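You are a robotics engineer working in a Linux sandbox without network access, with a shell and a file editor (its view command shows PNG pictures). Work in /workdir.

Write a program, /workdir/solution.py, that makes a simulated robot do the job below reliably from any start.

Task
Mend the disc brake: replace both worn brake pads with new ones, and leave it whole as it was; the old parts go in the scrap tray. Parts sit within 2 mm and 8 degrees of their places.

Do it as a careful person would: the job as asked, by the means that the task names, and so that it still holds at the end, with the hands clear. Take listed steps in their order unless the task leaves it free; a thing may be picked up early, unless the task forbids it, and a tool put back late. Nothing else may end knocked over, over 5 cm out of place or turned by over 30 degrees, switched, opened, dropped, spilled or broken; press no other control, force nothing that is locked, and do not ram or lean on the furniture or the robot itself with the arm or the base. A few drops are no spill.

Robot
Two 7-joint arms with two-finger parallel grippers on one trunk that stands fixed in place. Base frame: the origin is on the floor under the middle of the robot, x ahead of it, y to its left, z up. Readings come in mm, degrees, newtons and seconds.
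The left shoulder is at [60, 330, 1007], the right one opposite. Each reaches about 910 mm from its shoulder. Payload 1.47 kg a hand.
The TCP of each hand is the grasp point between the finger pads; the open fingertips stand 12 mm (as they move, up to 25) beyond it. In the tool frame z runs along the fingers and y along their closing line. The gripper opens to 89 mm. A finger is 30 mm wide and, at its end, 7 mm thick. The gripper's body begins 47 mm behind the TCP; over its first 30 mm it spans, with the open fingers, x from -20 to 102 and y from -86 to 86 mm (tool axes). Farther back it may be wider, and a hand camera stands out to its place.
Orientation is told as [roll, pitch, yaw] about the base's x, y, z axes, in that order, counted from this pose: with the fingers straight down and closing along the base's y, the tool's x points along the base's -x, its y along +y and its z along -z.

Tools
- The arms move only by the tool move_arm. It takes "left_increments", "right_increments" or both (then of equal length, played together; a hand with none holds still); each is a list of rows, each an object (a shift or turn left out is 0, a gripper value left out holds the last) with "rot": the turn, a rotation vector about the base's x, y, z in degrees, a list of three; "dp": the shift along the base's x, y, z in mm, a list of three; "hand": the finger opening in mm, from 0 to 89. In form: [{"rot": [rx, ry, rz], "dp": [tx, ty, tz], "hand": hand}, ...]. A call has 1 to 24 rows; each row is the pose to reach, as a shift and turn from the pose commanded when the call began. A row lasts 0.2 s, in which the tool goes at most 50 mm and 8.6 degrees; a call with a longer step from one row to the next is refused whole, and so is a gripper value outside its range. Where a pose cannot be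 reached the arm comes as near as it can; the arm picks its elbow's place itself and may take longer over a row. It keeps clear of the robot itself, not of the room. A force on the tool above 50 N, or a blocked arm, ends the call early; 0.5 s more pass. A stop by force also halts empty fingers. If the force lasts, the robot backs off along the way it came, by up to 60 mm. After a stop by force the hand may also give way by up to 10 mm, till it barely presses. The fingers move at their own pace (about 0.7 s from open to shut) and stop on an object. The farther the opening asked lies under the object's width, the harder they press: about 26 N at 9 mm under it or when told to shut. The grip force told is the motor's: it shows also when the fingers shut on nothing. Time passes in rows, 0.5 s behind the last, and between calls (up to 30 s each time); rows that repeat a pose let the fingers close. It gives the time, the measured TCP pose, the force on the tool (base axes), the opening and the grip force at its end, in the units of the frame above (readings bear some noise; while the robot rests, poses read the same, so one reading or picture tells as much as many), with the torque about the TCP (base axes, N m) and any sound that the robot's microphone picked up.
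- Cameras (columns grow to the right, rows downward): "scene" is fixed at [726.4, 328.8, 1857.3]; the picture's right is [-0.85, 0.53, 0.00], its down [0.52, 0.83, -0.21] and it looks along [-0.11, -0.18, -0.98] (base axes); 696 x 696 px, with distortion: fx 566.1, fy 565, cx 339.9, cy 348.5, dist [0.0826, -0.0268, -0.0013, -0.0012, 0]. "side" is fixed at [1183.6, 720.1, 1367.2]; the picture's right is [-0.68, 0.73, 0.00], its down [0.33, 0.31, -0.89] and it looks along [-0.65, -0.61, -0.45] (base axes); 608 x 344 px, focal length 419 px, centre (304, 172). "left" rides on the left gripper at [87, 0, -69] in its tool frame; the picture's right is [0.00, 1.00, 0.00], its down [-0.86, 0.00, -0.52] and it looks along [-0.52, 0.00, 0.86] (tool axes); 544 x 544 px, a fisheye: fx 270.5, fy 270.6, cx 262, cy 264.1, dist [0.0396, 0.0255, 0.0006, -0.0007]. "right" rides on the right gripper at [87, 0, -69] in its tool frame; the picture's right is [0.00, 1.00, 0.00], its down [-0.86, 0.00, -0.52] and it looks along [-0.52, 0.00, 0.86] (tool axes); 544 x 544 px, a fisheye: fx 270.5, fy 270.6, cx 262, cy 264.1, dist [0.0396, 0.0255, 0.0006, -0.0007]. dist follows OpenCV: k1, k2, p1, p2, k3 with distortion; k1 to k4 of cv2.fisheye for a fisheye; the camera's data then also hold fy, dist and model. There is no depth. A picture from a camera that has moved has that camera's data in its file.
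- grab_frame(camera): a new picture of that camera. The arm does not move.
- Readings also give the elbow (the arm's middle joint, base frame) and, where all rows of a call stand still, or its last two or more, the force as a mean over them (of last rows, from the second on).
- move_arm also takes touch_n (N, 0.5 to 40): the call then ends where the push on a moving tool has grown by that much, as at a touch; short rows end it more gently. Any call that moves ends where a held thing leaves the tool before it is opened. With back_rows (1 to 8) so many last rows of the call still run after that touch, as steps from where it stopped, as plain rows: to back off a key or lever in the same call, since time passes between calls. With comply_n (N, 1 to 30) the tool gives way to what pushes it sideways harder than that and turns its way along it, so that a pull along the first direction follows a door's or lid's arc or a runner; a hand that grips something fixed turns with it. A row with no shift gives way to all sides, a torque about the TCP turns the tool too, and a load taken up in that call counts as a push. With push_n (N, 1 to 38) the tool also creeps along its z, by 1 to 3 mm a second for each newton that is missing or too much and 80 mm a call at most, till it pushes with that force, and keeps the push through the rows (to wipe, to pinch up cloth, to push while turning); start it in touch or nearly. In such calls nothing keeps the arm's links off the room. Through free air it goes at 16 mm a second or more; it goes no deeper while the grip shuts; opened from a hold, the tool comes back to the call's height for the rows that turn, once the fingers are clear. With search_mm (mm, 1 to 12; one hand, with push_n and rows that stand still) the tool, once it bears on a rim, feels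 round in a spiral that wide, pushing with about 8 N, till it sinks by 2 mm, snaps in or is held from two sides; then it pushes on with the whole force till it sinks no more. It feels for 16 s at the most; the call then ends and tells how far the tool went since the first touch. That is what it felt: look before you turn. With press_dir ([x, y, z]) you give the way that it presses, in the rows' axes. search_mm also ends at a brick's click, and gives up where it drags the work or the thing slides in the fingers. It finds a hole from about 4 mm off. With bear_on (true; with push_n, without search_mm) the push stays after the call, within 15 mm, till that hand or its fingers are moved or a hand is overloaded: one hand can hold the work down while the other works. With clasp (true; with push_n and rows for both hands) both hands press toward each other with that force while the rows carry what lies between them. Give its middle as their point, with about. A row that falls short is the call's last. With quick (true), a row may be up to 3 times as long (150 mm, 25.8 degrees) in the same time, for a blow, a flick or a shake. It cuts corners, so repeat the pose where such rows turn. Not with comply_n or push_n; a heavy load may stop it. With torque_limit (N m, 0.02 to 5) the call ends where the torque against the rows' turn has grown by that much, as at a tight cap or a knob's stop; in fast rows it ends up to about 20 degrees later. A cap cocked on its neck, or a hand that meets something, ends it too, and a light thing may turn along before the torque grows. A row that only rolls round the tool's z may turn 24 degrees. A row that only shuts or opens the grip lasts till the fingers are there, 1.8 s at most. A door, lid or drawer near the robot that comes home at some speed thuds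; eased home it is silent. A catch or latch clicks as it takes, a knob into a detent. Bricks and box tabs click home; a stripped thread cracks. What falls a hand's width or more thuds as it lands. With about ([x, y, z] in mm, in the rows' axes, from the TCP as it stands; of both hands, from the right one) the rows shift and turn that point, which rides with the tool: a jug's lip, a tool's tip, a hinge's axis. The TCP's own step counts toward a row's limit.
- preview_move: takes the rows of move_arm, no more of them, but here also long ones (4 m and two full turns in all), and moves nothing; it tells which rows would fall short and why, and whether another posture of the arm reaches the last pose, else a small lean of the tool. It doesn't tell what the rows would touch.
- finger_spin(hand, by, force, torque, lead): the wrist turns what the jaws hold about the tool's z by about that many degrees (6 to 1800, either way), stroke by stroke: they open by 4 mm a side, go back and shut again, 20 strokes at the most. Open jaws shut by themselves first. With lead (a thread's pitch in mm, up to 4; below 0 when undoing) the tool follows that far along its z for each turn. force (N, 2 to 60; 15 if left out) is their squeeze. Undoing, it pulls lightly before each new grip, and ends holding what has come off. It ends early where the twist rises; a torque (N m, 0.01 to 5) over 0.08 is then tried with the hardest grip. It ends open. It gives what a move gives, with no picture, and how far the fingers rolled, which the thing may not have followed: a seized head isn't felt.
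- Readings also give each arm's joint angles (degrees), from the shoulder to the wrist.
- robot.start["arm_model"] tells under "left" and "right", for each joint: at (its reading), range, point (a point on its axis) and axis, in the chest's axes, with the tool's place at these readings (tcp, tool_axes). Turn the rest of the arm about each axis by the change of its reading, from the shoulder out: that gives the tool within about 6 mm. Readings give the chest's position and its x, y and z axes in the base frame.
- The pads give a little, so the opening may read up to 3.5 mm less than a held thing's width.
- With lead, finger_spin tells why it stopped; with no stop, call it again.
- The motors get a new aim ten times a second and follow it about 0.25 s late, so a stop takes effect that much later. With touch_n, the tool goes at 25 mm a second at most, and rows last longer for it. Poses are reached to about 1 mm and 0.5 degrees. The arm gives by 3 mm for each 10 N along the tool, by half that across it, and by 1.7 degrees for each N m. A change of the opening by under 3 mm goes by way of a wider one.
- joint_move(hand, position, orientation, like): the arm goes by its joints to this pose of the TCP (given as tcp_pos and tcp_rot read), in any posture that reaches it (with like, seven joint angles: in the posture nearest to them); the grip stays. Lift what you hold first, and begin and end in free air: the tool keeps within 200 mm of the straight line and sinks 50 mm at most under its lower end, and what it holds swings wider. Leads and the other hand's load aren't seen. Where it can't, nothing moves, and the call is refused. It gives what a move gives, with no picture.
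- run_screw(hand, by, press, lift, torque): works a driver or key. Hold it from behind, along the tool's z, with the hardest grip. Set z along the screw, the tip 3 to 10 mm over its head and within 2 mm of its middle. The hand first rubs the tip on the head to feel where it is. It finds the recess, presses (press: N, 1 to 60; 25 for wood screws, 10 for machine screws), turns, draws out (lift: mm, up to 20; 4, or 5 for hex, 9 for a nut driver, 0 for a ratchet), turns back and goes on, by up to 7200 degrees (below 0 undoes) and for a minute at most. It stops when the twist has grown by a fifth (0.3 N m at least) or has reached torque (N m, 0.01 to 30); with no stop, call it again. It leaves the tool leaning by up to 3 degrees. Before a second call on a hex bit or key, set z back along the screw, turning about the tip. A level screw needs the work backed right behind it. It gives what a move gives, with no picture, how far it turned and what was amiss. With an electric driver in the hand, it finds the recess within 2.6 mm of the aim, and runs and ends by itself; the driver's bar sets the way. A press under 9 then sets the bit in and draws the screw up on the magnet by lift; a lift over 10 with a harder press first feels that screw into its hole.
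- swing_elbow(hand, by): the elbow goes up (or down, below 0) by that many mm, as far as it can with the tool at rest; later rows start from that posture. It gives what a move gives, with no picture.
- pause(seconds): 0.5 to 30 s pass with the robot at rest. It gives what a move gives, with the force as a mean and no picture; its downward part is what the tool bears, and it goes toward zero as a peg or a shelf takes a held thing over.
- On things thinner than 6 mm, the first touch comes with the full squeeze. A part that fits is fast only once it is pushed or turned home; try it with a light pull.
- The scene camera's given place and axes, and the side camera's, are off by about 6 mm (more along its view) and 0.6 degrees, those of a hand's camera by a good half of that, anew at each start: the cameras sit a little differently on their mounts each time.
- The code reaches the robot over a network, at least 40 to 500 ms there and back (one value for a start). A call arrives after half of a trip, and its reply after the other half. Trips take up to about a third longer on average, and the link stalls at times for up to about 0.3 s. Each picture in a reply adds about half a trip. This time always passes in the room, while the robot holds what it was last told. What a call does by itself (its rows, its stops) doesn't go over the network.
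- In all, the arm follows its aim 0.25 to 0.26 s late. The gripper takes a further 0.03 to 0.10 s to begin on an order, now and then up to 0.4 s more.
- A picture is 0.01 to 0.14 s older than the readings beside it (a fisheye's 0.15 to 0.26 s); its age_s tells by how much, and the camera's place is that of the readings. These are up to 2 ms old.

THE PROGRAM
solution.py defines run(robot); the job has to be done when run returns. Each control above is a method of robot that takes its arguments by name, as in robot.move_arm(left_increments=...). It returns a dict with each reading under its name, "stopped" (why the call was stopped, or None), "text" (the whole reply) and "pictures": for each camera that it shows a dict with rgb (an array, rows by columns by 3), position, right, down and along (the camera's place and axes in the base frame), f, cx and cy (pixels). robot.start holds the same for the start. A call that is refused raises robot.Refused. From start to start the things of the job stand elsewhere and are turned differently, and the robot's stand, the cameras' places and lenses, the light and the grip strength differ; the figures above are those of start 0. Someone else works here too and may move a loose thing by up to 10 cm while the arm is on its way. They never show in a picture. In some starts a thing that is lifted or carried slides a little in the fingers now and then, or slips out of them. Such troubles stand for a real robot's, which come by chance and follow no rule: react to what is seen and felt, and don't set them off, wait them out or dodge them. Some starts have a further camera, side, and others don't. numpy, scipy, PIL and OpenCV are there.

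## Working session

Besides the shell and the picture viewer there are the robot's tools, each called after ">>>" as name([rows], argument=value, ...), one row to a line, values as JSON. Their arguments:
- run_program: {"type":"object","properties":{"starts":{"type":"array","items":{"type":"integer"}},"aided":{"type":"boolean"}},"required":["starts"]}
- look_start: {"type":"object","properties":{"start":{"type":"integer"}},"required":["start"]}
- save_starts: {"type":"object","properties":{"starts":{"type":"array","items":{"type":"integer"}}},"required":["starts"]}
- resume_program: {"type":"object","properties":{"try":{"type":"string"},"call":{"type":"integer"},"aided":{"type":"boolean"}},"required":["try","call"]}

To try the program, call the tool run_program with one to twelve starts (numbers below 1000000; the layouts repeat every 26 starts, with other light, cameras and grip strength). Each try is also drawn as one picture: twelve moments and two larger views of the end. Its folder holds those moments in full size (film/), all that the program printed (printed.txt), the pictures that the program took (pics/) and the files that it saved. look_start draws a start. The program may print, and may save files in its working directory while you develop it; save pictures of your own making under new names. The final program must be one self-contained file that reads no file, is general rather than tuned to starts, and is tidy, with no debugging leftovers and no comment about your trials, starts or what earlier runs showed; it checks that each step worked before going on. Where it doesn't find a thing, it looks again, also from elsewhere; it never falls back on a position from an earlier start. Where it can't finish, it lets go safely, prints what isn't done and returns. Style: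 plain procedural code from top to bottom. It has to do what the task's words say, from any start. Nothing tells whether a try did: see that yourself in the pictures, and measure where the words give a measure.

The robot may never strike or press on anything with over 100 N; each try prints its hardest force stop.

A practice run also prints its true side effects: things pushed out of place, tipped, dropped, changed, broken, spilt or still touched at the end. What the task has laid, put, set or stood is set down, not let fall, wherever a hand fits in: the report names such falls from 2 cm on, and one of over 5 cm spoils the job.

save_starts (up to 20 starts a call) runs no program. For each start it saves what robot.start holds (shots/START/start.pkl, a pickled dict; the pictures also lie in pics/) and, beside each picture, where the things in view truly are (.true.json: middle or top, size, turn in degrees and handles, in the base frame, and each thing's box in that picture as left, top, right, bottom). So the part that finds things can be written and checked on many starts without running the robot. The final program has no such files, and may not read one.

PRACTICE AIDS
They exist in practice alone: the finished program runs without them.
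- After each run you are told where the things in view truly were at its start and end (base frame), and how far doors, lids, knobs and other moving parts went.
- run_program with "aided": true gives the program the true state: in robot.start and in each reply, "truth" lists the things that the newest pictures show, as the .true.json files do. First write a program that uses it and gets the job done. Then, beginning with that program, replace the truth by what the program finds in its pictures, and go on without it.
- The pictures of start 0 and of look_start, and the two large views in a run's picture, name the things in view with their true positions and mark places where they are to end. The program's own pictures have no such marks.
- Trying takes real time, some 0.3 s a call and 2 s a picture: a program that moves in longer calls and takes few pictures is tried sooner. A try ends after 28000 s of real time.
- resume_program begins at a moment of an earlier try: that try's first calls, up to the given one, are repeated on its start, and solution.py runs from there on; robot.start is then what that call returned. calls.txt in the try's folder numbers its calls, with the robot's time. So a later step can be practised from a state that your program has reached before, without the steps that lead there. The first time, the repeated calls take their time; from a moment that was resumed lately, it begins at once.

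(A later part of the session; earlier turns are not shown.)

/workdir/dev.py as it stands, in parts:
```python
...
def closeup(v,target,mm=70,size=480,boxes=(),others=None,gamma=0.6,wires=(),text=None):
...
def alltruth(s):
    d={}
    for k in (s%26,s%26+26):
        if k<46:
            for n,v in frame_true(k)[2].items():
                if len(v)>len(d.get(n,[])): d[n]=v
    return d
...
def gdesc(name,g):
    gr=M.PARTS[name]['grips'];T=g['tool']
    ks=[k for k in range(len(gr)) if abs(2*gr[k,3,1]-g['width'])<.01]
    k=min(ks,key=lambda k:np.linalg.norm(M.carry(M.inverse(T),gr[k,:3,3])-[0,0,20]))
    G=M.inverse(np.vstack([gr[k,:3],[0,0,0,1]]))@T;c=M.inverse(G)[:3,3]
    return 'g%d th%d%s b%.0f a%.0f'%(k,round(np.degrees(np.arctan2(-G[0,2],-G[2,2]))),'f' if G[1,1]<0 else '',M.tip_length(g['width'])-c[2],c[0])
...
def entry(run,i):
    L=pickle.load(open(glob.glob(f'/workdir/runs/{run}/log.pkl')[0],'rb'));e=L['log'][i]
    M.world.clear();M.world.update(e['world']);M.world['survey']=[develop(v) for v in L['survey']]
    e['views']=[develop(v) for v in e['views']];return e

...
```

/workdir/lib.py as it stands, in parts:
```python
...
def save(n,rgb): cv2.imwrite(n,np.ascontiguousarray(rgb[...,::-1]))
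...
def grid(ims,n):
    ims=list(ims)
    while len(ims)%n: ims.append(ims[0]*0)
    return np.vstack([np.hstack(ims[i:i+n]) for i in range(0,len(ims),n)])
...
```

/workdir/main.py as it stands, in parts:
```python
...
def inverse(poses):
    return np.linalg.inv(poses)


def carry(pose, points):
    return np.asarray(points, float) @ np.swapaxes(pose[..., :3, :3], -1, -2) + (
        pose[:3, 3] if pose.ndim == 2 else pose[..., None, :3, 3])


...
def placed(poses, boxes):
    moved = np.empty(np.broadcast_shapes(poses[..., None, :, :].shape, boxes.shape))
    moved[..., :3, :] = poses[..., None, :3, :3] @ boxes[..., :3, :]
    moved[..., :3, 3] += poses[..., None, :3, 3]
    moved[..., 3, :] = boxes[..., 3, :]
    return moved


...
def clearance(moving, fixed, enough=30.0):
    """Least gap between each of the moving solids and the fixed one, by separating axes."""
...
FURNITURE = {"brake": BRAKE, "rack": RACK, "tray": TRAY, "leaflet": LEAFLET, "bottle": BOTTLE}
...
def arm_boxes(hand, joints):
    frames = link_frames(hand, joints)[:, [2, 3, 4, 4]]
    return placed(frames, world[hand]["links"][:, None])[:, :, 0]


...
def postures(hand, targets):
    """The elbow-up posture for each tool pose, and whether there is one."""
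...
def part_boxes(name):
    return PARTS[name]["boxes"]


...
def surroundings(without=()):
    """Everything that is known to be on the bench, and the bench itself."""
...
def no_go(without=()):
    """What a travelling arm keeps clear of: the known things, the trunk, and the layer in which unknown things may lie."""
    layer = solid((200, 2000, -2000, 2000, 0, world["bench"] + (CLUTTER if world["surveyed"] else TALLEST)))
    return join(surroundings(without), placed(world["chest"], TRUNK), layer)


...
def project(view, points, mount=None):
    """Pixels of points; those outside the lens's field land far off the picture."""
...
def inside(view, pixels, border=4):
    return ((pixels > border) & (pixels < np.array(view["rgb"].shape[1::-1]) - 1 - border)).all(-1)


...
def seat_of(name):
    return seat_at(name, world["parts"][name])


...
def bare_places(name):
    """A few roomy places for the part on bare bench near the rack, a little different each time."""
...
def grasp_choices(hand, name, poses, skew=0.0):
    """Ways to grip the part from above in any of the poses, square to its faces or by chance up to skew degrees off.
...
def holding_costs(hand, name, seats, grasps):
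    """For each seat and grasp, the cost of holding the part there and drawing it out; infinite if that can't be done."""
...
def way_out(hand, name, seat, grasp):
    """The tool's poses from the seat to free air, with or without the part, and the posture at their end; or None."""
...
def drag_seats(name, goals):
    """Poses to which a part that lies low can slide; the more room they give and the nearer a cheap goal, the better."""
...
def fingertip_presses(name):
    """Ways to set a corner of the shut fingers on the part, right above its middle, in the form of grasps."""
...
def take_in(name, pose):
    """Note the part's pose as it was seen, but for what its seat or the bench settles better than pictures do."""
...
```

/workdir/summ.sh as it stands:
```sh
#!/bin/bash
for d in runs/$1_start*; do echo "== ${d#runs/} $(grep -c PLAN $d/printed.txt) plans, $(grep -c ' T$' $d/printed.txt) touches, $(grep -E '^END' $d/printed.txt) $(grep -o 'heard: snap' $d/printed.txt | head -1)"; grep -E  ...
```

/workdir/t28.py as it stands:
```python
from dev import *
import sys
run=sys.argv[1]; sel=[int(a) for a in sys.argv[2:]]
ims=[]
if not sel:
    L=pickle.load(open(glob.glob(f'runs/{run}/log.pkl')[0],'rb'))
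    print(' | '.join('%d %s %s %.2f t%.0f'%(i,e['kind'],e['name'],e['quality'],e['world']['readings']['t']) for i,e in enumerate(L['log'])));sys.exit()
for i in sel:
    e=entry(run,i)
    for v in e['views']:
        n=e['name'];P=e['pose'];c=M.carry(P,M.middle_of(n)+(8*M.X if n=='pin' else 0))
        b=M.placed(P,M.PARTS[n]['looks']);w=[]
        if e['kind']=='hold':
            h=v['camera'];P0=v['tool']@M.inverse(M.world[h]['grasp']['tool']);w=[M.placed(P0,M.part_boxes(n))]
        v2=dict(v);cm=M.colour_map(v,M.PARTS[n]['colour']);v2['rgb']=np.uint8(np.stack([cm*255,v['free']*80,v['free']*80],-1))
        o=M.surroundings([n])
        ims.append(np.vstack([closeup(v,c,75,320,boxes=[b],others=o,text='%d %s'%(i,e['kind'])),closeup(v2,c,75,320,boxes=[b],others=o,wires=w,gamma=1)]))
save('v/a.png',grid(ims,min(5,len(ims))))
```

>>> run_program(starts=[139,140,141,142,143,145,146,147,148,149,150,151])

```text
start 139: the program ran to its end; ended at 651 s after 386 calls; force stops 0; side effects: none; picture: runs/031_start139/film.png
truly, at the start (base frame, mm): pad spacer middle [650.0, 10.0, 920.0], turned -90.0 degrees; new brake pad middle [487.0, -136.0, 833.0], turned -131.0 degrees; new brake pad middle [543.0, 4.0, 827.0], turned -90.0 degrees; pad pin middle [644.0, 10.0, 915.0], turned -90.0 degrees; worn brake pad middle [660.0, 10.0, 911.0], turned -90.0 degrees; worn brake pad middle [640.0, 10.0, 911.0], turned 90.0 degrees; scrap top [535.0, 145.0, 824.0], turned -90.0 degrees; scrap tray middle [535.0, 145.0, 835.0], turned -90.0 degrees
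truly, at the end (base frame, mm): pad spacer middle [651.0, 10.0, 920.0], turned -90.0 degrees; new brake pad middle [659.0, 10.0, 911.0], turned -90.0 degrees; new brake pad middle [641.0, 10.0, 911.0], turned 90.0 degrees; pad pin middle [645.0, 10.0, 915.0], turned -90.0 degrees; worn brake pad middle [535.0, 176.0, 827.0], turned -180.0 degrees; worn brake pad middle [536.0, 123.0, 827.0], turned -179.0 degrees; scrap top [536.0, 146.0, 824.0], turned -90.0 degrees
truly, parts that move: spray bottle trigger turns from 0 (shut) to 20 (open) degrees: -0 at the start, -0 to -0 on the way, -0 at the end; sliding jaw slides from 0 (shut) to 125 (open) mm: 0 at the start, 0 to 0 on the way, 0 at the end
  -0.02 117.22] err [-17.    -0.02  -0.  ] F [ 1.1  0.4 -0.9] w 10.7 27.9 3.5 T
 639.4    slide [-32.97  -0.04 117.22] err [-5.1  -0.04 -0.  ] F [-11.   -3.9   2.9] w 10.7 27.4 13.2  heard: snap
 645.8   shows pin 0.38
The brake has its new pads, and the worn ones are in the scrap tray.
END  651.0

start 140: the program ran to its end; ended at 665 s after 352 calls; force stops 0; side effects: none; picture: runs/031_start140/film.png
truly, at the start (base frame, mm): pad spacer middle [537.0, -99.0, 920.0], turned -135.0 degrees; new brake pad middle [470.0, -137.0, 835.0], turned 56.0 degrees; new brake pad middle [473.0, -9.0, 827.0], turned 129.0 degrees; pad pin middle [533.0, -95.0, 915.0], turned -135.0 degrees; worn brake pad middle [544.0, -106.0, 911.0], turned -135.0 degrees; worn brake pad middle [531.0, -92.0, 911.0], turned 45.0 degrees; scrap top [552.0, 78.0, 824.0], turned -135.0 degrees; scrap tray middle [552.0, 78.0, 835.0], turned -135.0 degrees; spray bottle trigger middle [574.0, -388.0, 1000.0], turned to -0.0 degrees (shut 0.0, open 20.0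); spray bottle middle [587.0, -361.0, 932.0], turned 65.0 degrees
truly, at the end (base frame, mm): pad spacer middle [538.0, -99.0, 920.0], turned 45.0 degrees; new brake pad middle [544.0, -105.0, 911.0], turned -135.0 degrees; new brake pad middle [531.0, -92.0, 911.0], turned 45.0 degrees; pad pin middle [534.0, -95.0, 915.0], turned -135.0 degrees; worn brake pad middle [574.0, 100.0, 830.0], turned -45.0 degrees; worn brake pad middle [543.0, 61.0, 830.0], turned -179.0 degrees; scrap top [552.0, 78.0, 824.0], turned -135.0 degrees; spray bottle trigger middle [574.0, -388.0, 1000.0], turned to -0.0 degrees (shut 0.0, open 20.0); spray bottle middle [587.0, -361.0, 932.0], turned 65.0 degrees
truly, parts that move: spray bottle trigger turns from 0 (shut) to 20 (open) degrees: -0 at the start, -0 to -0 on the way, -0 at the end; sliding jaw slides from 0 (shut) to 125 (open) mm: 0 at the start, 0 to 0 on the way, 0 at the end
  -0.4  117.34] err [-16.41  -0.4    0.09] F [ 2.1  0.2 -0.9] w 11.0 28.6 3.5 T
 653.2    slide [-33.16  -0.28 117.44] err [-4.84 -0.28  0.19] F [-10.6  -0.8   4.7] w 11.0 27.8 13.2  heard: snap
 660.0   shows pin 0.51
The brake has its new pads, and the worn ones are in the scrap tray.
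END  664.9

start 141: the program ran to its end; ended at 694 s after 383 calls; force stops 0; side effects: none; picture: runs/031_start141/film.png
truly, at the start (base frame, mm): pad spacer middle [660.0, -100.0, 920.0], turned 180.0 degrees; new brake pad middle [483.0, -62.0, 833.0], turned -70.0 degrees; new brake pad middle [539.0, -140.0, 831.0], turned -75.0 degrees; pad pin middle [660.0, -95.0, 915.0], turned 180.0 degrees; worn brake pad middle [660.0, -110.0, 911.0], turned 180.0 degrees; worn brake pad middle [660.0, -91.0, 911.0], turned 0.0 degrees; scrap top [677.0, 10.0, 824.0], turned -80.0 degrees; spray bottle trigger middle [481.0, -331.0, 1000.0], turned to -0.0 degrees (shut 0.0, open 20.0); spray bottle middle [510.0, -320.0, 932.0], turned 20.0 degrees; scrap tray middle [677.0, 10.0, 835.0], turned -80.0 degrees
truly, at the end (base frame, mm): pad spacer middle [535.0, -106.0, 854.0], turned 0.0 degrees; new brake pad middle [692.0, -191.0, 823.0], turned -80.0 degrees; new brake pad middle [660.0, -109.0, 911.0], turned -180.0 degrees; pad pin middle [535.0, 20.0, 842.0], turned -180.0 degrees; worn brake pad middle [683.0, 37.0, 830.0], turned -36.0 degrees; worn brake pad middle [685.0, -14.0, 830.0], turned -130.0 degrees; scrap top [677.0, 10.0, 824.0], turned -80.0 degrees; spray bottle trigger middle [481.0, -331.0, 1000.0], turned to -0.0 degrees (shut 0.0, open 20.0); spray bottle middle [510.0, -320.0, 932.0], turned 20.0 degrees; parts brush middle [560.0, -460.0, 837.0], turned -170.0 degrees
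truly, parts that move: spray bottle trigger turns from 0 (shut) to 20 (open) degrees: -0 at the start, -0 to -0 on the way, -0 at the end; sliding jaw slides from 0 (shut) to 125 (open) mm: 0 at the start, 0 to 0 on the way, 0 at the end
ack: there is no way to move the second new pad
 673.3   locate second new pad [94.95 10.78  1.65] x[-0.05  0.31 -0.95] z[-0.17  0.94  0.31] q1.01 cpu2
 673.3 Setback: there is no way to move the second new pad
Not done: second new pad to the brake, spacer to the brake, pin to the brake
END  693.9

start 142: the program ran to its end; ended at 657 s after 351 calls; force stops 0; side effects: none; picture: runs/031_start142/film.png
truly, at the start (base frame, mm): pad spacer middle [650.0, 10.0, 920.0], turned -90.0 degrees; new brake pad middle [740.0, -105.0, 827.0], turned -95.0 degrees; new brake pad middle [621.0, 117.0, 827.0], turned -108.0 degrees; pad pin middle [644.0, 10.0, 915.0], turned -90.0 degrees; worn brake pad middle [660.0, 10.0, 911.0], turned -90.0 degrees; worn brake pad middle [640.0, 10.0, 911.0], turned 90.0 degrees; scrap top [513.0, -7.0, 824.0], turned 172.0 degrees; scrap tray middle [513.0, -7.0, 835.0], turned 172.0 degrees
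truly, at the end (base frame, mm): pad spacer middle [650.0, 10.0, 920.0], turned -89.0 degrees; new brake pad middle [641.0, 10.0, 911.0], turned 90.0 degrees; new brake pad middle [659.0, 10.0, 911.0], turned -90.0 degrees; pad pin middle [645.0, 10.0, 915.0], turned -90.0 degrees; worn brake pad middle [542.0, -12.0, 827.0], turned 82.0 degrees; worn brake pad middle [489.0, -4.0, 830.0], turned 81.0 degrees; scrap top [513.0, -7.0, 824.0], turned 172.0 degrees
truly, parts that move: spray bottle trigger turns from 0 (shut) to 20 (open) degrees: -0 at the start, -0 to -0 on the way, -0 at the end; sliding jaw slides from 0 (shut) to 125 (open) mm: 0 at the start, 0 to 0 on the way, 0 at the end
.43  -0.04 117.35] err [-16.51  -0.04  -0.3 ] F [ 1.3  2.4 -0.6] w 10.7 27.6 3.5 T
 644.3    slide [-33.33   0.57 117.45] err [-5.41  0.57 -0.2 ] F [-9.8 -2.9  2. ] w 10.7 27.7 13.2  heard: snap
 651.0   shows pin 0.60
The brake has its new pads, and the worn ones are in the scrap tray.
END  656.5

start 143: the program ran to its end; ended at 694 s after 372 calls; force stops 0; side effects: none; picture: runs/031_start143/film.png
truly, at the start (base frame, mm): pad spacer middle [500.0, -40.0, 920.0], turned -90.0 degrees; new brake pad middle [373.0, -8.0, 827.0], turned -179.0 degrees; new brake pad middle [539.0, -118.0, 831.0], turned 164.0 degrees; pad pin middle [494.0, -40.0, 915.0], turned -90.0 degrees; worn brake pad middle [510.0, -40.0, 911.0], turned -90.0 degrees; worn brake pad middle [490.0, -40.0, 911.0], turned 90.0 degrees; scrap top [385.0, 95.0, 824.0], turned -90.0 degrees; scrap tray middle [385.0, 95.0, 835.0], turned -90.0 degrees; leaflet middle [537.0, 301.0, 953.0], turned -87.0 degrees; spray bottle trigger middle [730.0, -219.0, 1000.0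], turned to -0.0 degrees (shut 0.0, open 20.0); spray bottle middle [720.0, -190.0, 932.0], turned 110.0 degrees
truly, at the end (base frame, mm): pad spacer middle [500.0, -40.0, 920.0], turned -90.0 degrees; new brake pad middle [491.0, -40.0, 911.0], turned 90.0 degrees; new brake pad middle [509.0, -40.0, 911.0], turned -90.0 degrees; pad pin middle [495.0, -40.0, 915.0], turned -90.0 degrees; worn brake pad middle [382.0, 126.0, 830.0], turned 0.0 degrees; worn brake pad middle [384.0, 73.0, 830.0], turned -178.0 degrees; scrap top [385.0, 95.0, 824.0], turned -90.0 degrees; leaflet middle [537.0, 301.0, 953.0], turned -87.0 degrees
truly, parts that move: spray bottle trigger turns from 0 (shut) to 20 (open) degrees: -0 at the start, -0 to -0 on the way, -0 at the end; sliding jaw slides from 0 (shut) to 125 (open) mm: 0 at the start, 0 to 0 on the way, 0 at the end
36  -0.14 116.9 ] err [-22.91  -0.14  -0.1 ] F [-0.7 -1.3 -0.1] w 10.8 27.8 3.5 T
 682.7    slide [-32.16  -0.01 117.  ] err [-4.71 -0.01  0.  ] F [-1.   0.9 -0.1] w 10.8 28.4 13.2 T heard: snap
 688.9   shows pin 0.51
The brake has its new pads, and the worn ones are in the scrap tray.
END  694.4

start 145: the program ran to its end; ended at 784 s after 386 calls; force stops 0; side effects: none; picture: runs/031_start145/film.png
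truly, at the start (base frame, mm): pad spacer middle [450.0, 10.0, 920.0], turned -90.0 degrees; new brake pad middle [434.0, 137.0, 827.0], turned -39.0 degrees; new brake pad middle [528.0, -110.0, 827.0], turned 26.0 degrees; pad pin middle [444.0, 10.0, 915.0], turned -90.0 degrees; worn brake pad middle [460.0, 10.0, 911.0], turned -90.0 degrees; worn brake pad middle [440.0, 10.0, 911.0], turned 90.0 degrees; scrap top [335.0, 145.0, 824.0], turned -90.0 degrees; spray bottle trigger middle [680.0, -169.0, 1000.0], turned to -0.0 degrees (shut 0.0, open 20.0); scrap tray middle [335.0, 145.0, 835.0], turned -90.0 degrees; spray bottle middle [670.0, -140.0, 932.0], turned 110.0 degrees; leaflet middle [423.0, 416.0, 953.0], turned -76.0 degrees
truly, at the end (base frame, mm): pad spacer middle [450.0, 10.0, 920.0], turned -90.0 degrees; new brake pad middle [459.0, 10.0, 911.0], turned -90.0 degrees; new brake pad middle [441.0, 10.0, 911.0], turned 90.0 degrees; pad pin middle [445.0, 10.0, 915.0], turned -90.0 degrees; worn brake pad middle [334.0, 176.0, 830.0], turned 1.0 degrees; worn brake pad middle [334.0, 123.0, 830.0], turned -177.0 degrees; scrap top [335.0, 145.0, 824.0], turned -90.0 degrees; leaflet middle [423.0, 416.0, 953.0], turned -76.0 degrees
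truly, parts that move: spray bottle trigger turns from 0 (shut) to 20 (open) degrees: -0 at the start, -0 to -0 on the way, -0 at the end; sliding jaw slides from 0 (shut) to 125 (open) mm: 0 at the start, 0 to 0 on the way, 0 at the end
.87  -0.74 117.6 ] err [-23.66  -0.74   0.4 ] F [0.7 0.5 0.2] w 10.4 27.3 3.5 T
 769.0    slide [-33.27  -0.79 117.5 ] err [-5.06 -0.79  0.3 ] F [-11.    3.2   4.1] w 10.4 27.4 13.2  heard: snap
 777.1   shows pin 0.54
The brake has its new pads, and the worn ones are in the scrap tray.
END  783.4

start 146: the program ran to its end; ended at 821 s after 446 calls; force stops 0; side effects: none; picture: runs/031_start146/film.png
truly, at the start (base frame, mm): pad spacer middle [400.0, -40.0, 920.0], turned -90.0 degrees; new brake pad middle [358.0, -102.0, 835.0], turned 15.0 degrees; new brake pad middle [421.0, 61.0, 827.0], turned 3.0 degrees; pad pin middle [394.0, -40.0, 915.0], turned -90.0 degrees; worn brake pad middle [410.0, -40.0, 911.0], turned -90.0 degrees; worn brake pad middle [390.0, -40.0, 911.0], turned 90.0 degrees; scrap top [285.0, 95.0, 824.0], turned -90.0 degrees; spray bottle trigger middle [630.0, -219.0, 1000.0], turned to -0.0 degrees (shut 0.0, open 20.0); spray bottle middle [620.0, -190.0, 932.0], turned 110.0 degrees; leaflet middle [455.0, 340.0, 953.0], turned -84.0 degrees; scrap tray middle [285.0, 95.0, 835.0], turned -90.0 degrees
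truly, at the end (base frame, mm): pad spacer middle [400.0, -41.0, 920.0], turned -90.0 degrees; new brake pad middle [391.0, -40.0, 911.0], turned 90.0 degrees; new brake pad middle [409.0, -40.0, 911.0], turned -90.0 degrees; pad pin middle [394.0, -40.0, 915.0], turned -90.0 degrees; worn brake pad middle [284.0, 125.0, 830.0], turned -1.0 degrees; worn brake pad middle [279.0, 76.0, 830.0], turned 135.0 degrees; scrap top [285.0, 95.0, 824.0], turned -90.0 degrees; leaflet middle [455.0, 340.0, 953.0], turned -84.0 degrees
truly, parts that move: spray bottle trigger turns from 0 (shut) to 20 (open) degrees: -0 at the start, -0 to -0 on the way, -0 at the end; sliding jaw slides from 0 (shut) to 125 (open) mm: 0 at the start, 0 to 0 on the way, 0 at the end
.14  -0.05 116.35] err [-21.73  -0.05  -0.8 ] F [ 2.5  0.1 -0.1] w 10.6 25.0 3.5 T
 806.5    slide [-33.84  -0.6  116.75] err [-5.43 -0.6  -0.4 ] F [-8.6  4.   2.3] w 10.8 24.8 13.2  heard: snap
 814.4   shows pin 0.66
The brake has its new pads, and the worn ones are in the scrap tray.
END  820.5

start 147: the program ran to its end; ended at 747 s after 430 calls; force stops 0; side effects: none; picture: runs/031_start147/film.png
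truly, at the start (base frame, mm): pad spacer middle [500.0, -40.0, 920.0], turned -90.0 degrees; new brake pad middle [405.0, -32.0, 827.0], turned 34.0 degrees; new brake pad middle [509.0, -110.0, 835.0], turned -85.0 degrees; pad pin middle [494.0, -40.0, 915.0], turned -90.0 degrees; worn brake pad middle [510.0, -40.0, 911.0], turned -90.0 degrees; worn brake pad middle [490.0, -40.0, 911.0], turned 90.0 degrees; scrap top [385.0, 95.0, 824.0], turned -90.0 degrees; scrap tray middle [385.0, 95.0, 835.0], turned -90.0 degrees; leaflet middle [559.0, 332.0, 953.0], turned -76.0 degrees; spray bottle trigger middle [730.0, -219.0, 1000.0], turned to -0.0 degrees (shut 0.0, open 20.0); spray bottle middle [720.0, -190.0, 932.0], turned 110.0 degrees
truly, at the end (base frame, mm): pad spacer middle [500.0, -39.0, 920.0], turned -90.0 degrees; new brake pad middle [509.0, -40.0, 911.0], turned -90.0 degrees; new brake pad middle [491.0, -40.0, 911.0], turned 90.0 degrees; pad pin middle [493.0, -40.0, 915.0], turned -90.0 degrees; worn brake pad middle [385.0, 64.0, 830.0], turned 180.0 degrees; worn brake pad middle [383.0, 121.0, 830.0], turned 0.0 degrees; scrap top [385.0, 95.0, 824.0], turned -90.0 degrees; leaflet middle [559.0, 332.0, 953.0], turned -76.0 degrees
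truly, parts that move: spray bottle trigger turns from 0 (shut) to 20 (open) degrees: -0 at the start, -0 to -0 on the way, -0 at the end; sliding jaw slides from 0 (shut) to 125 (open) mm: 0 at the start, 0 to 0 on the way, 0 at the end
43.75  -0.72 108.2 ] err [-4.37 -0.16  1.  ] F [-1.1  0.8  0.1] w 10.9 22.6 3.75 T
 734.8    slide [-42.05  -0.62 108.3 ] err [-5.67 -0.06  1.1 ] F [-9.6 -1.6  2.5] w 10.9 22.8 14.3  heard: snap
 741.4   shows pin 0.38
The brake has its new pads, and the worn ones are in the scrap tray.
END  747.4

start 148: the program ran to its end; ended at 648 s after 351 calls; force stops 0; side effects: none; picture: runs/031_start148/film.png
truly, at the start (base frame, mm): pad spacer middle [600.0, 60.0, 920.0], turned -90.0 degrees; new brake pad middle [607.0, -3.0, 849.0], turned -64.0 degrees; new brake pad middle [455.0, -130.0, 830.0], turned 123.0 degrees; pad pin middle [594.0, 60.0, 915.0], turned -90.0 degrees; worn brake pad middle [610.0, 60.0, 911.0], turned -90.0 degrees; worn brake pad middle [590.0, 60.0, 911.0], turned 90.0 degrees; scrap top [485.0, 195.0, 824.0], turned -90.0 degrees; scrap tray middle [485.0, 195.0, 835.0], turned -90.0 degrees; leaflet middle [677.0, 379.0, 953.0], turned -81.0 degrees
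truly, at the end (base frame, mm): pad spacer middle [600.0, 60.0, 920.0], turned 90.0 degrees; new brake pad middle [609.0, 60.0, 911.0], turned -90.0 degrees; new brake pad middle [591.0, 60.0, 911.0], turned 90.0 degrees; pad pin middle [595.0, 60.0, 915.0], turned -90.0 degrees; worn brake pad middle [484.0, 224.0, 827.0], turned -178.0 degrees; worn brake pad middle [484.0, 173.0, 830.0], turned -179.0 degrees; scrap top [485.0, 195.0, 824.0], turned -90.0 degrees
truly, parts that move: spray bottle trigger turns from 0 (shut) to 20 (open) degrees: -0 at the start, -0 to -0 on the way, -0 at the end; sliding jaw slides from 0 (shut) to 125 (open) mm: 0 at the start, 0 to 0 on the way, 0 at the end
.31  -0.01 117.21] err [-21.29  -0.01   0.2 ] F [ 2.4  0.8 -0.2] w 10.7 27.5 3.5 T
 635.3    slide [-33.21   0.34 117.11] err [-5.19  0.34  0.1 ] F [-9.9 -2.9  2.8] w 10.7 27.9 13.2  heard: snap
 642.2   shows pin 0.62
The brake has its new pads, and the worn ones are in the scrap tray.
END  647.6

start 149: the program ran to its end; ended at 839 s after 478 calls; force stops 0; side effects: none; picture: runs/031_start149/film.png
truly, at the start (base frame, mm): pad spacer middle [660.0, -100.0, 920.0], turned 180.0 degrees; new brake pad middle [687.0, 48.0, 827.0], turned 20.0 degrees; new brake pad middle [623.0, -31.0, 827.0], turned 174.0 degrees; pad pin middle [660.0, -94.0, 915.0], turned -180.0 degrees; worn brake pad middle [660.0, -110.0, 911.0], turned -180.0 degrees; worn brake pad middle [660.0, -90.0, 911.0], turned 0.0 degrees; scrap top [795.0, 15.0, 824.0], turned -180.0 degrees; spray bottle trigger middle [481.0, -330.0, 1000.0], turned to -0.0 degrees (shut 0.0, open 20.0); spray bottle middle [510.0, -320.0, 932.0], turned 20.0 degrees
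truly, at the end (base frame, mm): pad spacer middle [661.0, -100.0, 920.0], turned 0.0 degrees; new brake pad middle [660.0, -109.0, 911.0], turned -180.0 degrees; new brake pad middle [660.0, -91.0, 911.0], turned 0.0 degrees; pad pin middle [660.0, -94.0, 915.0], turned -180.0 degrees; worn brake pad middle [826.0, 17.0, 830.0], turned -90.0 degrees; worn brake pad middle [772.0, 15.0, 827.0], turned 92.0 degrees; scrap top [796.0, 15.0, 824.0], turned -180.0 degrees; spray bottle trigger middle [481.0, -330.0, 1000.0], turned to -0.0 degrees (shut 0.0, open 20.0); spray bottle middle [510.0, -320.0, 932.0], turned 20.0 degrees; parts brush middle [560.0, -460.0, 837.0], turned -170.0 degrees
truly, parts that move: spray bottle trigger turns from 0 (shut) to 20 (open) degrees: -0 at the start, -0 to -0 on the way, -0 at the end; sliding jaw slides from 0 (shut) to 125 (open) mm: 0 at the start, 0 to 0 on the way, 0 at the end
.22   0.09 117.21] err [-21.14   0.09   0.  ] F [ 2.1 -1.3 -0.6] w 10.8 27.9 3.5 T
 828.5    slide [-34.32  -0.44 117.71] err [-6.24 -0.44  0.5 ] F [-7.3 -1.   0.3] w 10.8 28.1 13.2  heard: snap
 834.9   shows pin 0.52
The brake has its new pads, and the worn ones are in the scrap tray.
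END  839.2

start 150: the program ran to its end; ended at 717 s after 392 calls; force stops 0; side effects: none; picture: runs/031_start150/film.png
truly, at the start (base frame, mm): pad spacer middle [450.0, 10.0, 920.0], turned -90.0 degrees; new brake pad middle [420.0, -47.0, 835.0], turned 76.0 degrees; new brake pad middle [537.0, -10.0, 827.0], turned 7.0 degrees; pad pin middle [444.0, 10.0, 915.0], turned -90.0 degrees; worn brake pad middle [460.0, 10.0, 911.0], turned -90.0 degrees; worn brake pad middle [440.0, 10.0, 911.0], turned 90.0 degrees; scrap top [335.0, 145.0, 824.0], turned -90.0 degrees; scrap tray middle [335.0, 145.0, 835.0], turned -90.0 degrees; spray bottle trigger middle [680.0, -169.0, 1000.0], turned to -0.0 degrees (shut 0.0, open 20.0); leaflet middle [472.0, 387.0, 953.0], turned -87.0 degrees; spray bottle middle [670.0, -140.0, 932.0], turned 110.0 degrees
truly, at the end (base frame, mm): pad spacer middle [450.0, 10.0, 920.0], turned -90.0 degrees; new brake pad middle [441.0, 10.0, 911.0], turned 90.0 degrees; new brake pad middle [459.0, 10.0, 911.0], turned -90.0 degrees; pad pin middle [444.0, 10.0, 915.0], turned -90.0 degrees; worn brake pad middle [333.0, 176.0, 830.0], turned -2.0 degrees; worn brake pad middle [334.0, 123.0, 830.0], turned -178.0 degrees; scrap top [335.0, 145.0, 824.0], turned -90.0 degrees; leaflet middle [472.0, 387.0, 953.0], turned -87.0 degrees
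truly, parts that move: spray bottle trigger turns from 0 (shut) to 20 (open) degrees: -0 at the start, -0 to -0 on the way, -0 at the end; sliding jaw slides from 0 (shut) to 125 (open) mm: 0 at the start, 0 to 0 on the way, 0 at the end
.95   0.26 116.66] err [-21.22   0.26  -0.21] F [ 2.7  0.4 -0.8] w 11.1 23.2 3.5 T
 704.3    slide [-32.75  -0.08 116.26] err [-5.02 -0.08 -0.61] F [-9.4  2.8  2.5] w 11.1 23.1 13.2  heard: snap
 710.9   shows pin 0.62
The brake has its new pads, and the worn ones are in the scrap tray.
END  716.5

start 151: the program ran to its end; ended at 756 s after 393 calls; force stops 0; side effects: none; picture: runs/031_start151/film.png
truly, at the start (base frame, mm): pad spacer middle [660.0, -50.0, 920.0], turned 180.0 degrees; new brake pad middle [660.0, -166.0, 827.0], turned 21.0 degrees; new brake pad middle [597.0, -129.0, 827.0], turned -111.0 degrees; pad pin middle [660.0, -45.0, 915.0], turned 180.0 degrees; worn brake pad middle [660.0, -60.0, 911.0], turned 180.0 degrees; worn brake pad middle [660.0, -41.0, 911.0], turned 0.0 degrees; scrap top [674.0, 66.0, 824.0], turned -160.0 degrees; spray bottle trigger middle [481.0, -281.0, 1000.0], turned to -0.0 degrees (shut 0.0, open 20.0); spray bottle middle [510.0, -270.0, 932.0], turned 20.0 degrees; parts brush middle [560.0, -410.0, 837.0], turned -170.0 degrees; scrap tray middle [674.0, 66.0, 835.0], turned -160.0 degrees
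truly, at the end (base frame, mm): pad spacer middle [660.0, -51.0, 920.0], turned -180.0 degrees; new brake pad middle [660.0, -59.0, 911.0], turned 180.0 degrees; new brake pad middle [660.0, -41.0, 911.0], turned 0.0 degrees; pad pin middle [660.0, -45.0, 915.0], turned 180.0 degrees; worn brake pad middle [703.0, 77.0, 827.0], turned 111.0 degrees; worn brake pad middle [657.0, 54.0, 830.0], turned 156.0 degrees; scrap top [674.0, 66.0, 824.0], turned -160.0 degrees; spray bottle trigger middle [481.0, -281.0, 1000.0], turned to -0.0 degrees (shut 0.0, open 20.0); spray bottle middle [510.0, -270.0, 932.0], turned 20.0 degrees; parts brush middle [560.0, -410.0, 837.0], turned -170.0 degrees
truly, parts that move: spray bottle trigger turns from 0 (shut) to 20 (open) degrees: -0 at the start, -0 to -0 on the way, -0 at the end; sliding jaw slides from 0 (shut) to 125 (open) mm: 0 at the start, 0 to 0 on the way, 0 at the end
.39  -0.04 117.04] err [-22.6   -0.04  -0.1 ] F [ 1.6 -0.6 -0.9] w 11.0 27.8 3.5 T
 740.3    slide [-33.79   0.57 117.24] err [-6.    0.57  0.1 ] F [-9.5 -4.2  2.3] w 11.1 27.8 13.2  heard: snap
 747.5   shows pin 0.53
The brake has its new pads, and the worn ones are in the scrap tray.
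END  756.0
```

```bash
cd /workdir; ./summ.sh 031 | cut -c1-160 | head -60; grep -A40 "PLAN second new" runs/031_start141/printed.txt | cut -c1-200 | head -50; grep SURVEY runs/031_start141/printed.txt;  python3 t28.py 031_start141
```

```text
== 031_start139 15 plans, 17 touches, END  651.0 heard: snap
 199.9 Setback: the spacer did not go into its place
 281.0 REFUSED [33. 29. -0. 76. -9. 63. 36.] [ 54.  45.   0.  63. -30.  78. -74.] it found no way there; nothing moved
 285.9 Setback: the second worn pad has slid in the fingers
 298.0 Setback: the second worn pad did not go into its place
 308.9 Setback: the second worn pad did not go into its place
 310.5 Setback: there is no way to move the second worn pad
 554.6 Setback: the spacer did not come away in the fingers
== 031_start140 11 plans, 11 touches, END  664.9 heard: snap
== 031_start141 9 plans, 35 touches, END  693.9 
  97.7 REFUSED [ 18.   3.  -1. 155. -20. -31.  32.] [ 26.  -8.   3. 138. -14.  25.  -2.] it found no way there; nothing moved
 156.7 Setback: the first new pad did not go into its place
 211.9 Setback: the first new pad did not go into its place
 532.1 Setback: the right arm was stopped on its way: stopped (right hand): the held thing left the tool; the commanded pose is now the measured one
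 579.5 Setback: there is no way to move the second new pad
 611.7 Setback: there is no way to move the second new pad
 642.1 Setback: there is no way to move the second new pad
 673.3 Setback: there is no way to move the second new pad
Not done: second new pad to the brake, spacer to the brake, pin to the brake
== 031_start142 12 plans, 12 touches, END  656.5 heard: snap
== 031_start143 12 plans, 17 touches, END  694.4 heard: snap
== 031_start145 12 plans, 15 touches, END  783.4 heard: snap
== 031_start146 12 plans, 41 touches, END  820.5 heard: snap
== 031_start147 15 plans, 30 touches, END  747.4 heard: snap
 195.7 Setback: the first worn pad has slid in the fingers
 206.0 Setback: the first worn pad has slid in the fingers
== 031_start148 10 plans, 21 touches, END  647.6 heard: snap
== 031_start149 16 plans, 15 touches, END  839.2 heard: snap
 515.8 REFUSED [ 46.  52.   0.  48. -19. 100. -43.] [35. 25. -1. 84. 13. 69. 58.] it found no way there; nothing moved
 520.4 Setback: the left arm was stopped on its way: stopped (left hand): the held thing left the tool; the commanded pose is now the measured one
 622.4 Setback: the second new pad has slid in the fingers
 714.6 REFUSED [ 46.  52.   0.  48. -19. 100. -43.] [35. 25. -0. 84. 13. 69. 58.] it found no way there; nothing moved
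== 031_start150 12 plans, 15 touches, END  716.5 heard: snap
== 031_start151 12 plans, 13 touches, END  756.0 heard: snap
 504.5 PLAN second new pad -> bench right g0 th120f b2 a7 [167.22  16.01   3.92] x[-0.06 -0.06  1.  ] z[-0.68 -0.73 -0.09] cpu9
 518.9   shows second new pad 0.76
 524.8    slide [ -31.76 -194.92   30.12] err [-0.53  0.24 -0.29] F [-0.5 -0.6  0.4] w 33.9 27.8  
 532.1 Setback: the right arm was stopped on its way: stopped (right hand): the held thing left the tool; the commanded pose is now the measured one
 579.5   locate second new pad [94.86 10.62  1.19] x[-0.06  0.3  -0.95] z[-0.17  0.94  0.31] q1.00 cpu3
 579.5 Setback: there is no way to move the second new pad
 611.7   locate second new pad [94.83 10.67  1.35] x[-0.05  0.31 -0.95] z[-0.17  0.93  0.32] q1.02 cpu3
 611.7 Setback: there is no way to move the second new pad
 642.1   locate second new pad [94.94 10.84  1.52] x[-0.06  0.3  -0.95] z[-0.17  0.94  0.31] q1.08 cpu3
 642.1 Setback: there is no way to move the second new pad
 673.3   locate second new pad [94.95 10.78  1.65] x[-0.05  0.31 -0.95] z[-0.17  0.94  0.31] q1.01 cpu2
 673.3 Setback: there is no way to move the second new pad
Not done: second new pad to the brake, spacer to the brake, pin to the brake
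END  693.9

                                                                                                   
                                                                                                   
                                                                                                   
                                                                                                   
                                                                                                   
                                                                                                   
                                                                                                   
                                                                                                   
                                                                                                   
                                                                                                   
                                                                                                   
                                                                                                   
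                                                                                                   
                                                                                                   
                                                                                                   
                                                                                                   
                                                                                                   
                                                                                                   
                                                                                                   
                                                                                                   
                                                                                                   
                                                                                                   
  44.4 SURVEY right [ 659.98 -100.07  819.88] [('tray', array([-111.,   19.])), ('bottle', array([ 209., -139.])), ('leaflet', array([-50., 322.]))] cpu12
0 locate first new pad 1.21 t61 | 1 locate second new pad 1.14 t77 | 2 shows first new pad 0.84 t87 | 3 hold first new pad 1.03 t105 | 4 hold first new pad 1.03 t160 | 5 hold first new pad 1.11 t216 | 6 locate first new pad 1.00 t249 | 7 hold pin 0.84 t271 | 8 locate pin 1.29 t293 | 9 hold spacer 1.02 t329 | 10 locate spacer 0.99 t352 | 11 hold first worn pad 1.49 t384 | 12 locate first worn pad 1.31 t406 | 13 hold second worn pad 1.16 t435 | 14 locate second worn pad 1.25 t460 | 15 shows first new pad 0.95 t470 | 16 hold first new pad 1.22 t485 | 17 shows first new pad 0.86 t504 | 18 shows second new pad 0.76 t519 | 19 locate second new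 pad 1.00 t580 | 20 locate second new pad 1.02 t612 | 21 locate second new pad 1.08 t642 | 22 locate second new pad 1.01 t673
```

```bash
cd /workdir; cat > t64.py <<'E'
from dev import *
import time,sys
W=M.world
e=entry(sys.argv[1],int(sys.argv[2]));n=e['name'];M.take_in(n,e['pose']);P=W['parts'][n]
print({k:(None if W[k] is None else W[k][:3,3].round()) for k in M.FURNITURE},W['hand'],P[:3,3])
fixed=M.surroundings([n]);print('own gap',M.clearance(M.placed(P[None],M.part_boxes(n)),fixed),M.seat_of(n)['place'])
for h in M.HANDS:
  for skew in (0,10,25):
    g=M.grasp_choices(h,n,P[None],skew)
    gaps=M.clearance(M.placed(P[None].repeat(len(g),0),g['room']),fixed,5)
    c=M.holding_costs(h,n,[M.seat_of(n)],g)[0]
    j,r=M.postures(h,P@g['tool'][gaps>.3]);ag=M.clearance(M.arm_boxes(h,j),M.no_go([n]),40)
    ok=[k for k in np.nonzero(np.isfinite(c))[0][:40]]
    print(h,skew,len(g),'free',(gaps>.3).sum(),'reached',r.sum(),'armfree',(r&(ag>14)).sum(),'finite',np.isfinite(c).sum(),'way_out',sum(M.way_out(h,n,M.seat_of(n),g[k]) is not None for k in ok),len(ok),ag[r].max(initial=-99))
print('bare',len(M.bare_places(n)),'drag',len(M.drag_seats(n,[])))
for h in M.HANDS:
    g=M.fingertip_presses(n);print(len(g),np.isfinite(M.holding_costs(h,n,[M.seat_of(n)],g)[0]).sum())
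E
OMP_NUM_THREADS=1 python3 t64.py 031_start141 22
```

```text
{'brake': array([ 660., -100.,  820.]), 'rack': array([ 535., -100.,  820.]), 'tray': array([679.,  11., 820.]), 'leaflet': array([982., -49., 820.]), 'bottle': array([ 522., -310.,  820.])} right [ 670.95 -194.99  821.4 ]
own gap [0.] bench
left 0 3514 free 0 reached 0 armfree 0 finite 0 way_out 0 0 -99.0
left 10 14484 free 12 reached 1 armfree 1 finite 0 way_out 0 0 39.08346147290136
left 25 9197 free 3 reached 0 armfree 0 finite 0 way_out 0 0 -99.0
right 0 3514 free 0 reached 0 armfree 0 finite 0 way_out 0 0 -99.0
right 10 14551 free 18 reached 6 armfree 0 finite 0 way_out 0 0 -1.4134705023437242
right 25 9150 free 7 reached 5 armfree 0 finite 0 way_out 0 0 6.477878951356232
bare 5 drag 53
608 2
608 0
```

View /workdir/runs/031_start141/film.png

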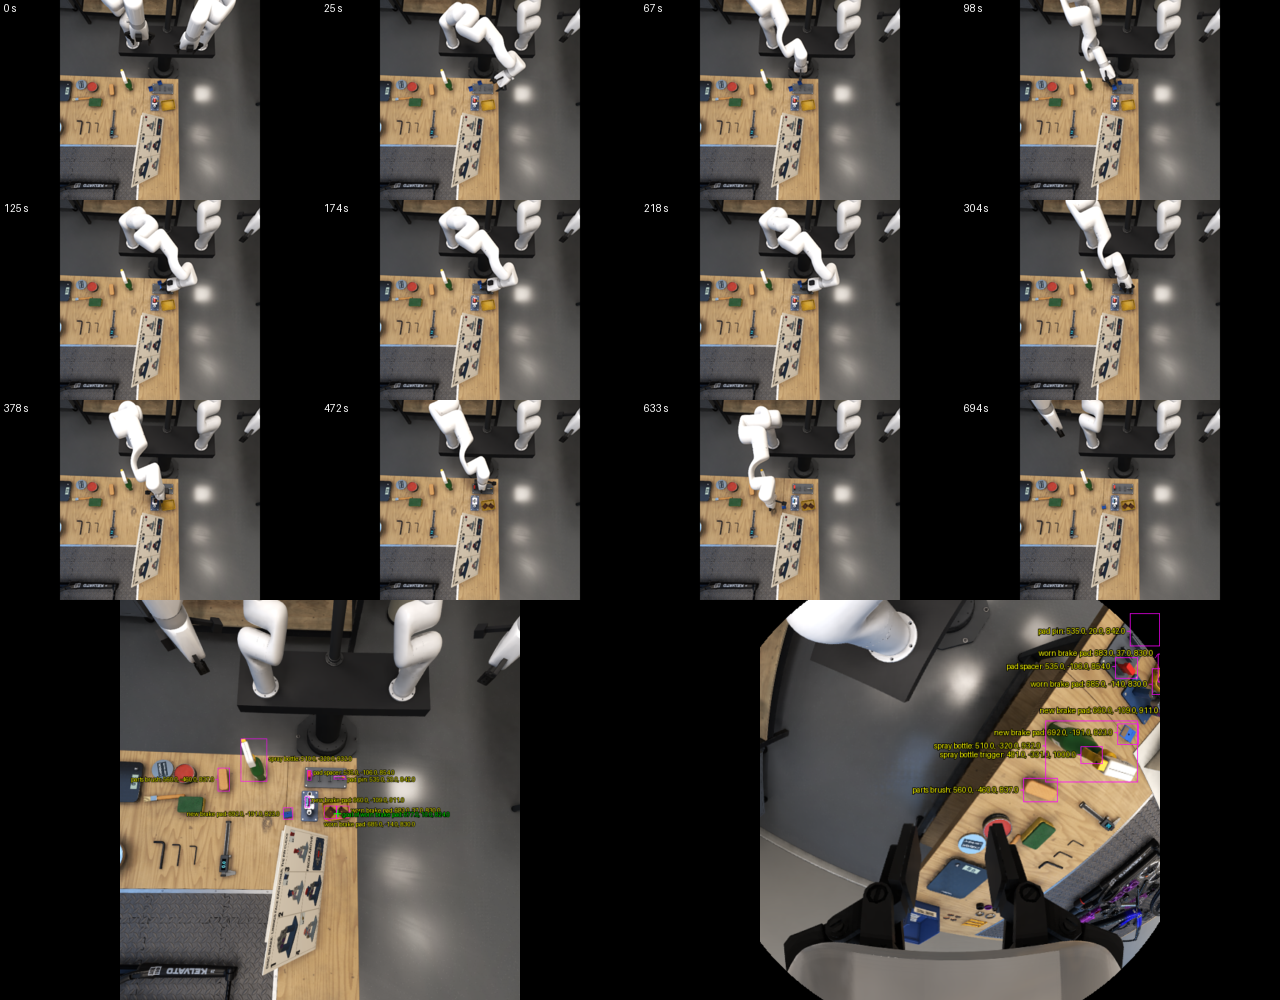

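```bash
cd /workdir; cat > t65.py <<'E'
from dev import *
import time,sys
W=M.world
e=entry(sys.argv[1],int(sys.argv[2]));n=e['name'];M.take_in(n,e['pose']);P=W['parts'][n]
print((M.inverse(W['brake'])@P).round(2))
g=M.grasp_choices('right',n,P[None],0);room=M.placed(P[None].repeat(len(g),0),g['room'])
things={'bench':M.surroundings()[:1],**{k:M.placed(W[k],b) for k,b in M.FURNITURE.items() if W[k] is not None},**{k:M.placed(p,M.part_boxes(k)) for k,p in W['parts'].items() if k!=n}}
G={k:M.clearance(room,t,30) for k,t in things.items()};ok=G['bench']>.3
print(ok.sum(),{k:(v[ok]>.3).sum() for k,v in G.items()})
tot=np.min([v for k,v in G.items() if k!='bench'],0)
for i in np.nonzero(ok)[0][np.argsort(-tot[ok])[:12]]:
    k=min([k for k in G if k!='bench'],key=lambda k:G[k][i]);bx=np.argmin([M.clearance(room[i:i+1,j:j+1],things[k])[0] for j in range(room.shape[1])])
    print(gdesc(n,g[i]),k,G[k][i].round(1),'box',bx)
E
OMP_NUM_THREADS=1 python3 t65.py 031_start141 22
```

```text
[[-0.05 -0.98 -0.17 94.94]
 [ 0.3  -0.18  0.94 10.78]
 [-0.95  0.    0.31  1.52]
 [ 0.    0.    0.    1.  ]]
470 {'bench': np.int64(470), 'brake': np.int64(195), 'rack': np.int64(470), 'tray': np.int64(470), 'leaflet': np.int64(238), 'bottle': np.int64(390), 'first worn pad': np.int64(470), 'second worn pad': np.int64(470), 'spacer': np.int64(470), 'pin': np.int64(470), 'first new pad': np.int64(470)}
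g6 th-90 b1 a7 brake 0.0 box 8
g6 th-90f b1 a-7 brake 0.0 box 9
g6 th-90 b2 a7 brake -0.0 box 8
g6 th-90f b2 a-7 brake -0.0 box 9
g6 th-90 b2 a7 brake -0.1 box 8
g6 th-90f b2 a-7 brake -0.1 box 9
g6 th-75 b1 a-10 brake -0.1 box 8
g6 th-75f b1 a10 brake -0.1 box 9
g6 th-75 b2 a-10 brake -0.2 box 8
g6 th-75f b2 a10 brake -0.2 box 9
g5 th-90f b1 a4 brake -0.5 box 9
g5 th-90 b1 a-4 brake -0.5 box 8
```

```bash
cd /workdir; python3 - <<'E'
from dev import *
for s in (0,2,4,11):
    d=alltruth(s)
    for k in d:
        if 'bottle' in k or 'leaflet' in k: print(s,k,{a:b for a,b in d[k][0].items() if a not in('name','box')})
E
cat > t66.py <<'E'
from dev import *
W=M.world
e=entry('031_start141',22);ims=[]
for v in W['survey']+e['views']:
    c=M.carry(W['bottle'],[0,0,120.]);px=M.project(v,c)
    if M.inside(v,px,60): ims.append(closeup(v,c,330,400,wires=[M.placed(W['bottle'],M.BOTTLE)[[0,1,4,5]]],gamma=.8))
save('v/a.png',grid(ims[:8],4))
E
python3 t66.py
```

```text
0 leaflet {'centre': [548.0, 409.0, 953.0], 'size': [420.0, 193.0, 265.0], 'yaw': -94.0, 'tilt': 0, 'foot_top_z': [820.0, 1085.0]}
0 spray bottle trigger {'centre': [780.0, -169.0, 1000.0], 'handles': [[783.0, -175.0, 995.0]], 'moves': 'turns', 'axis': [0.94, 0.34, 0.0], 'pivot': [779.0, -165.0, 1023.0], 'now': -0.0, 'shut_open': [0.0, 20.0]}
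0 spray bottle {'centre': [770.0, -140.0, 932.0], 'size': [99.0, 52.0, 225.0], 'yaw': 110.0, 'tilt': 0, 'foot_top_z': [820.0, 1045.0]}
2 spray bottle trigger {'centre': [481.0, -331.0, 1000.0], 'handles': [[475.0, -333.0, 995.0]], 'moves': 'turns', 'axis': [0.34, -0.94, 0.0], 'pivot': [485.0, -329.0, 1023.0], 'now': -0.0, 'shut_open': [0.0, 20.0]}
2 spray bottle {'centre': [510.0, -320.0, 932.0], 'size': [99.0, 52.0, 225.0], 'yaw': 20.0, 'tilt': 0, 'foot_top_z': [820.0, 1045.0]}
4 spray bottle trigger {'centre': [283.0, -468.0, 1000.0], 'handles': [[277.0, -465.0, 995.0]], 'moves': 'turns', 'axis': [-0.42, -0.91, 0.0], 'pivot': [287.0, -470.0, 1023.0], 'now': -0.0, 'shut_open': [0.0, 20.0]}
4 spray bottle {'centre': [311.0, -481.0, 932.0], 'size': [99.0, 52.0, 225.0], 'yaw': -25.0, 'tilt': 0, 'foot_top_z': [820.0, 1045.0]}
11 spray bottle trigger {'centre': [481.0, -331.0, 1000.0], 'handles': [[475.0, -333.0, 995.0]], 'moves': 'turns', 'axis': [0.34, -0.94, 0.0], 'pivot': [485.0, -329.0, 1023.0], 'now': -0.0, 'shut_open': [0.0, 20.0]}
11 spray bottle {'centre': [510.0, -320.0, 932.0], 'size': [99.0, 52.0, 225.0], 'yaw': 20.0, 'tilt': 0, 'foot_top_z': [820.0, 1045.0]}
```

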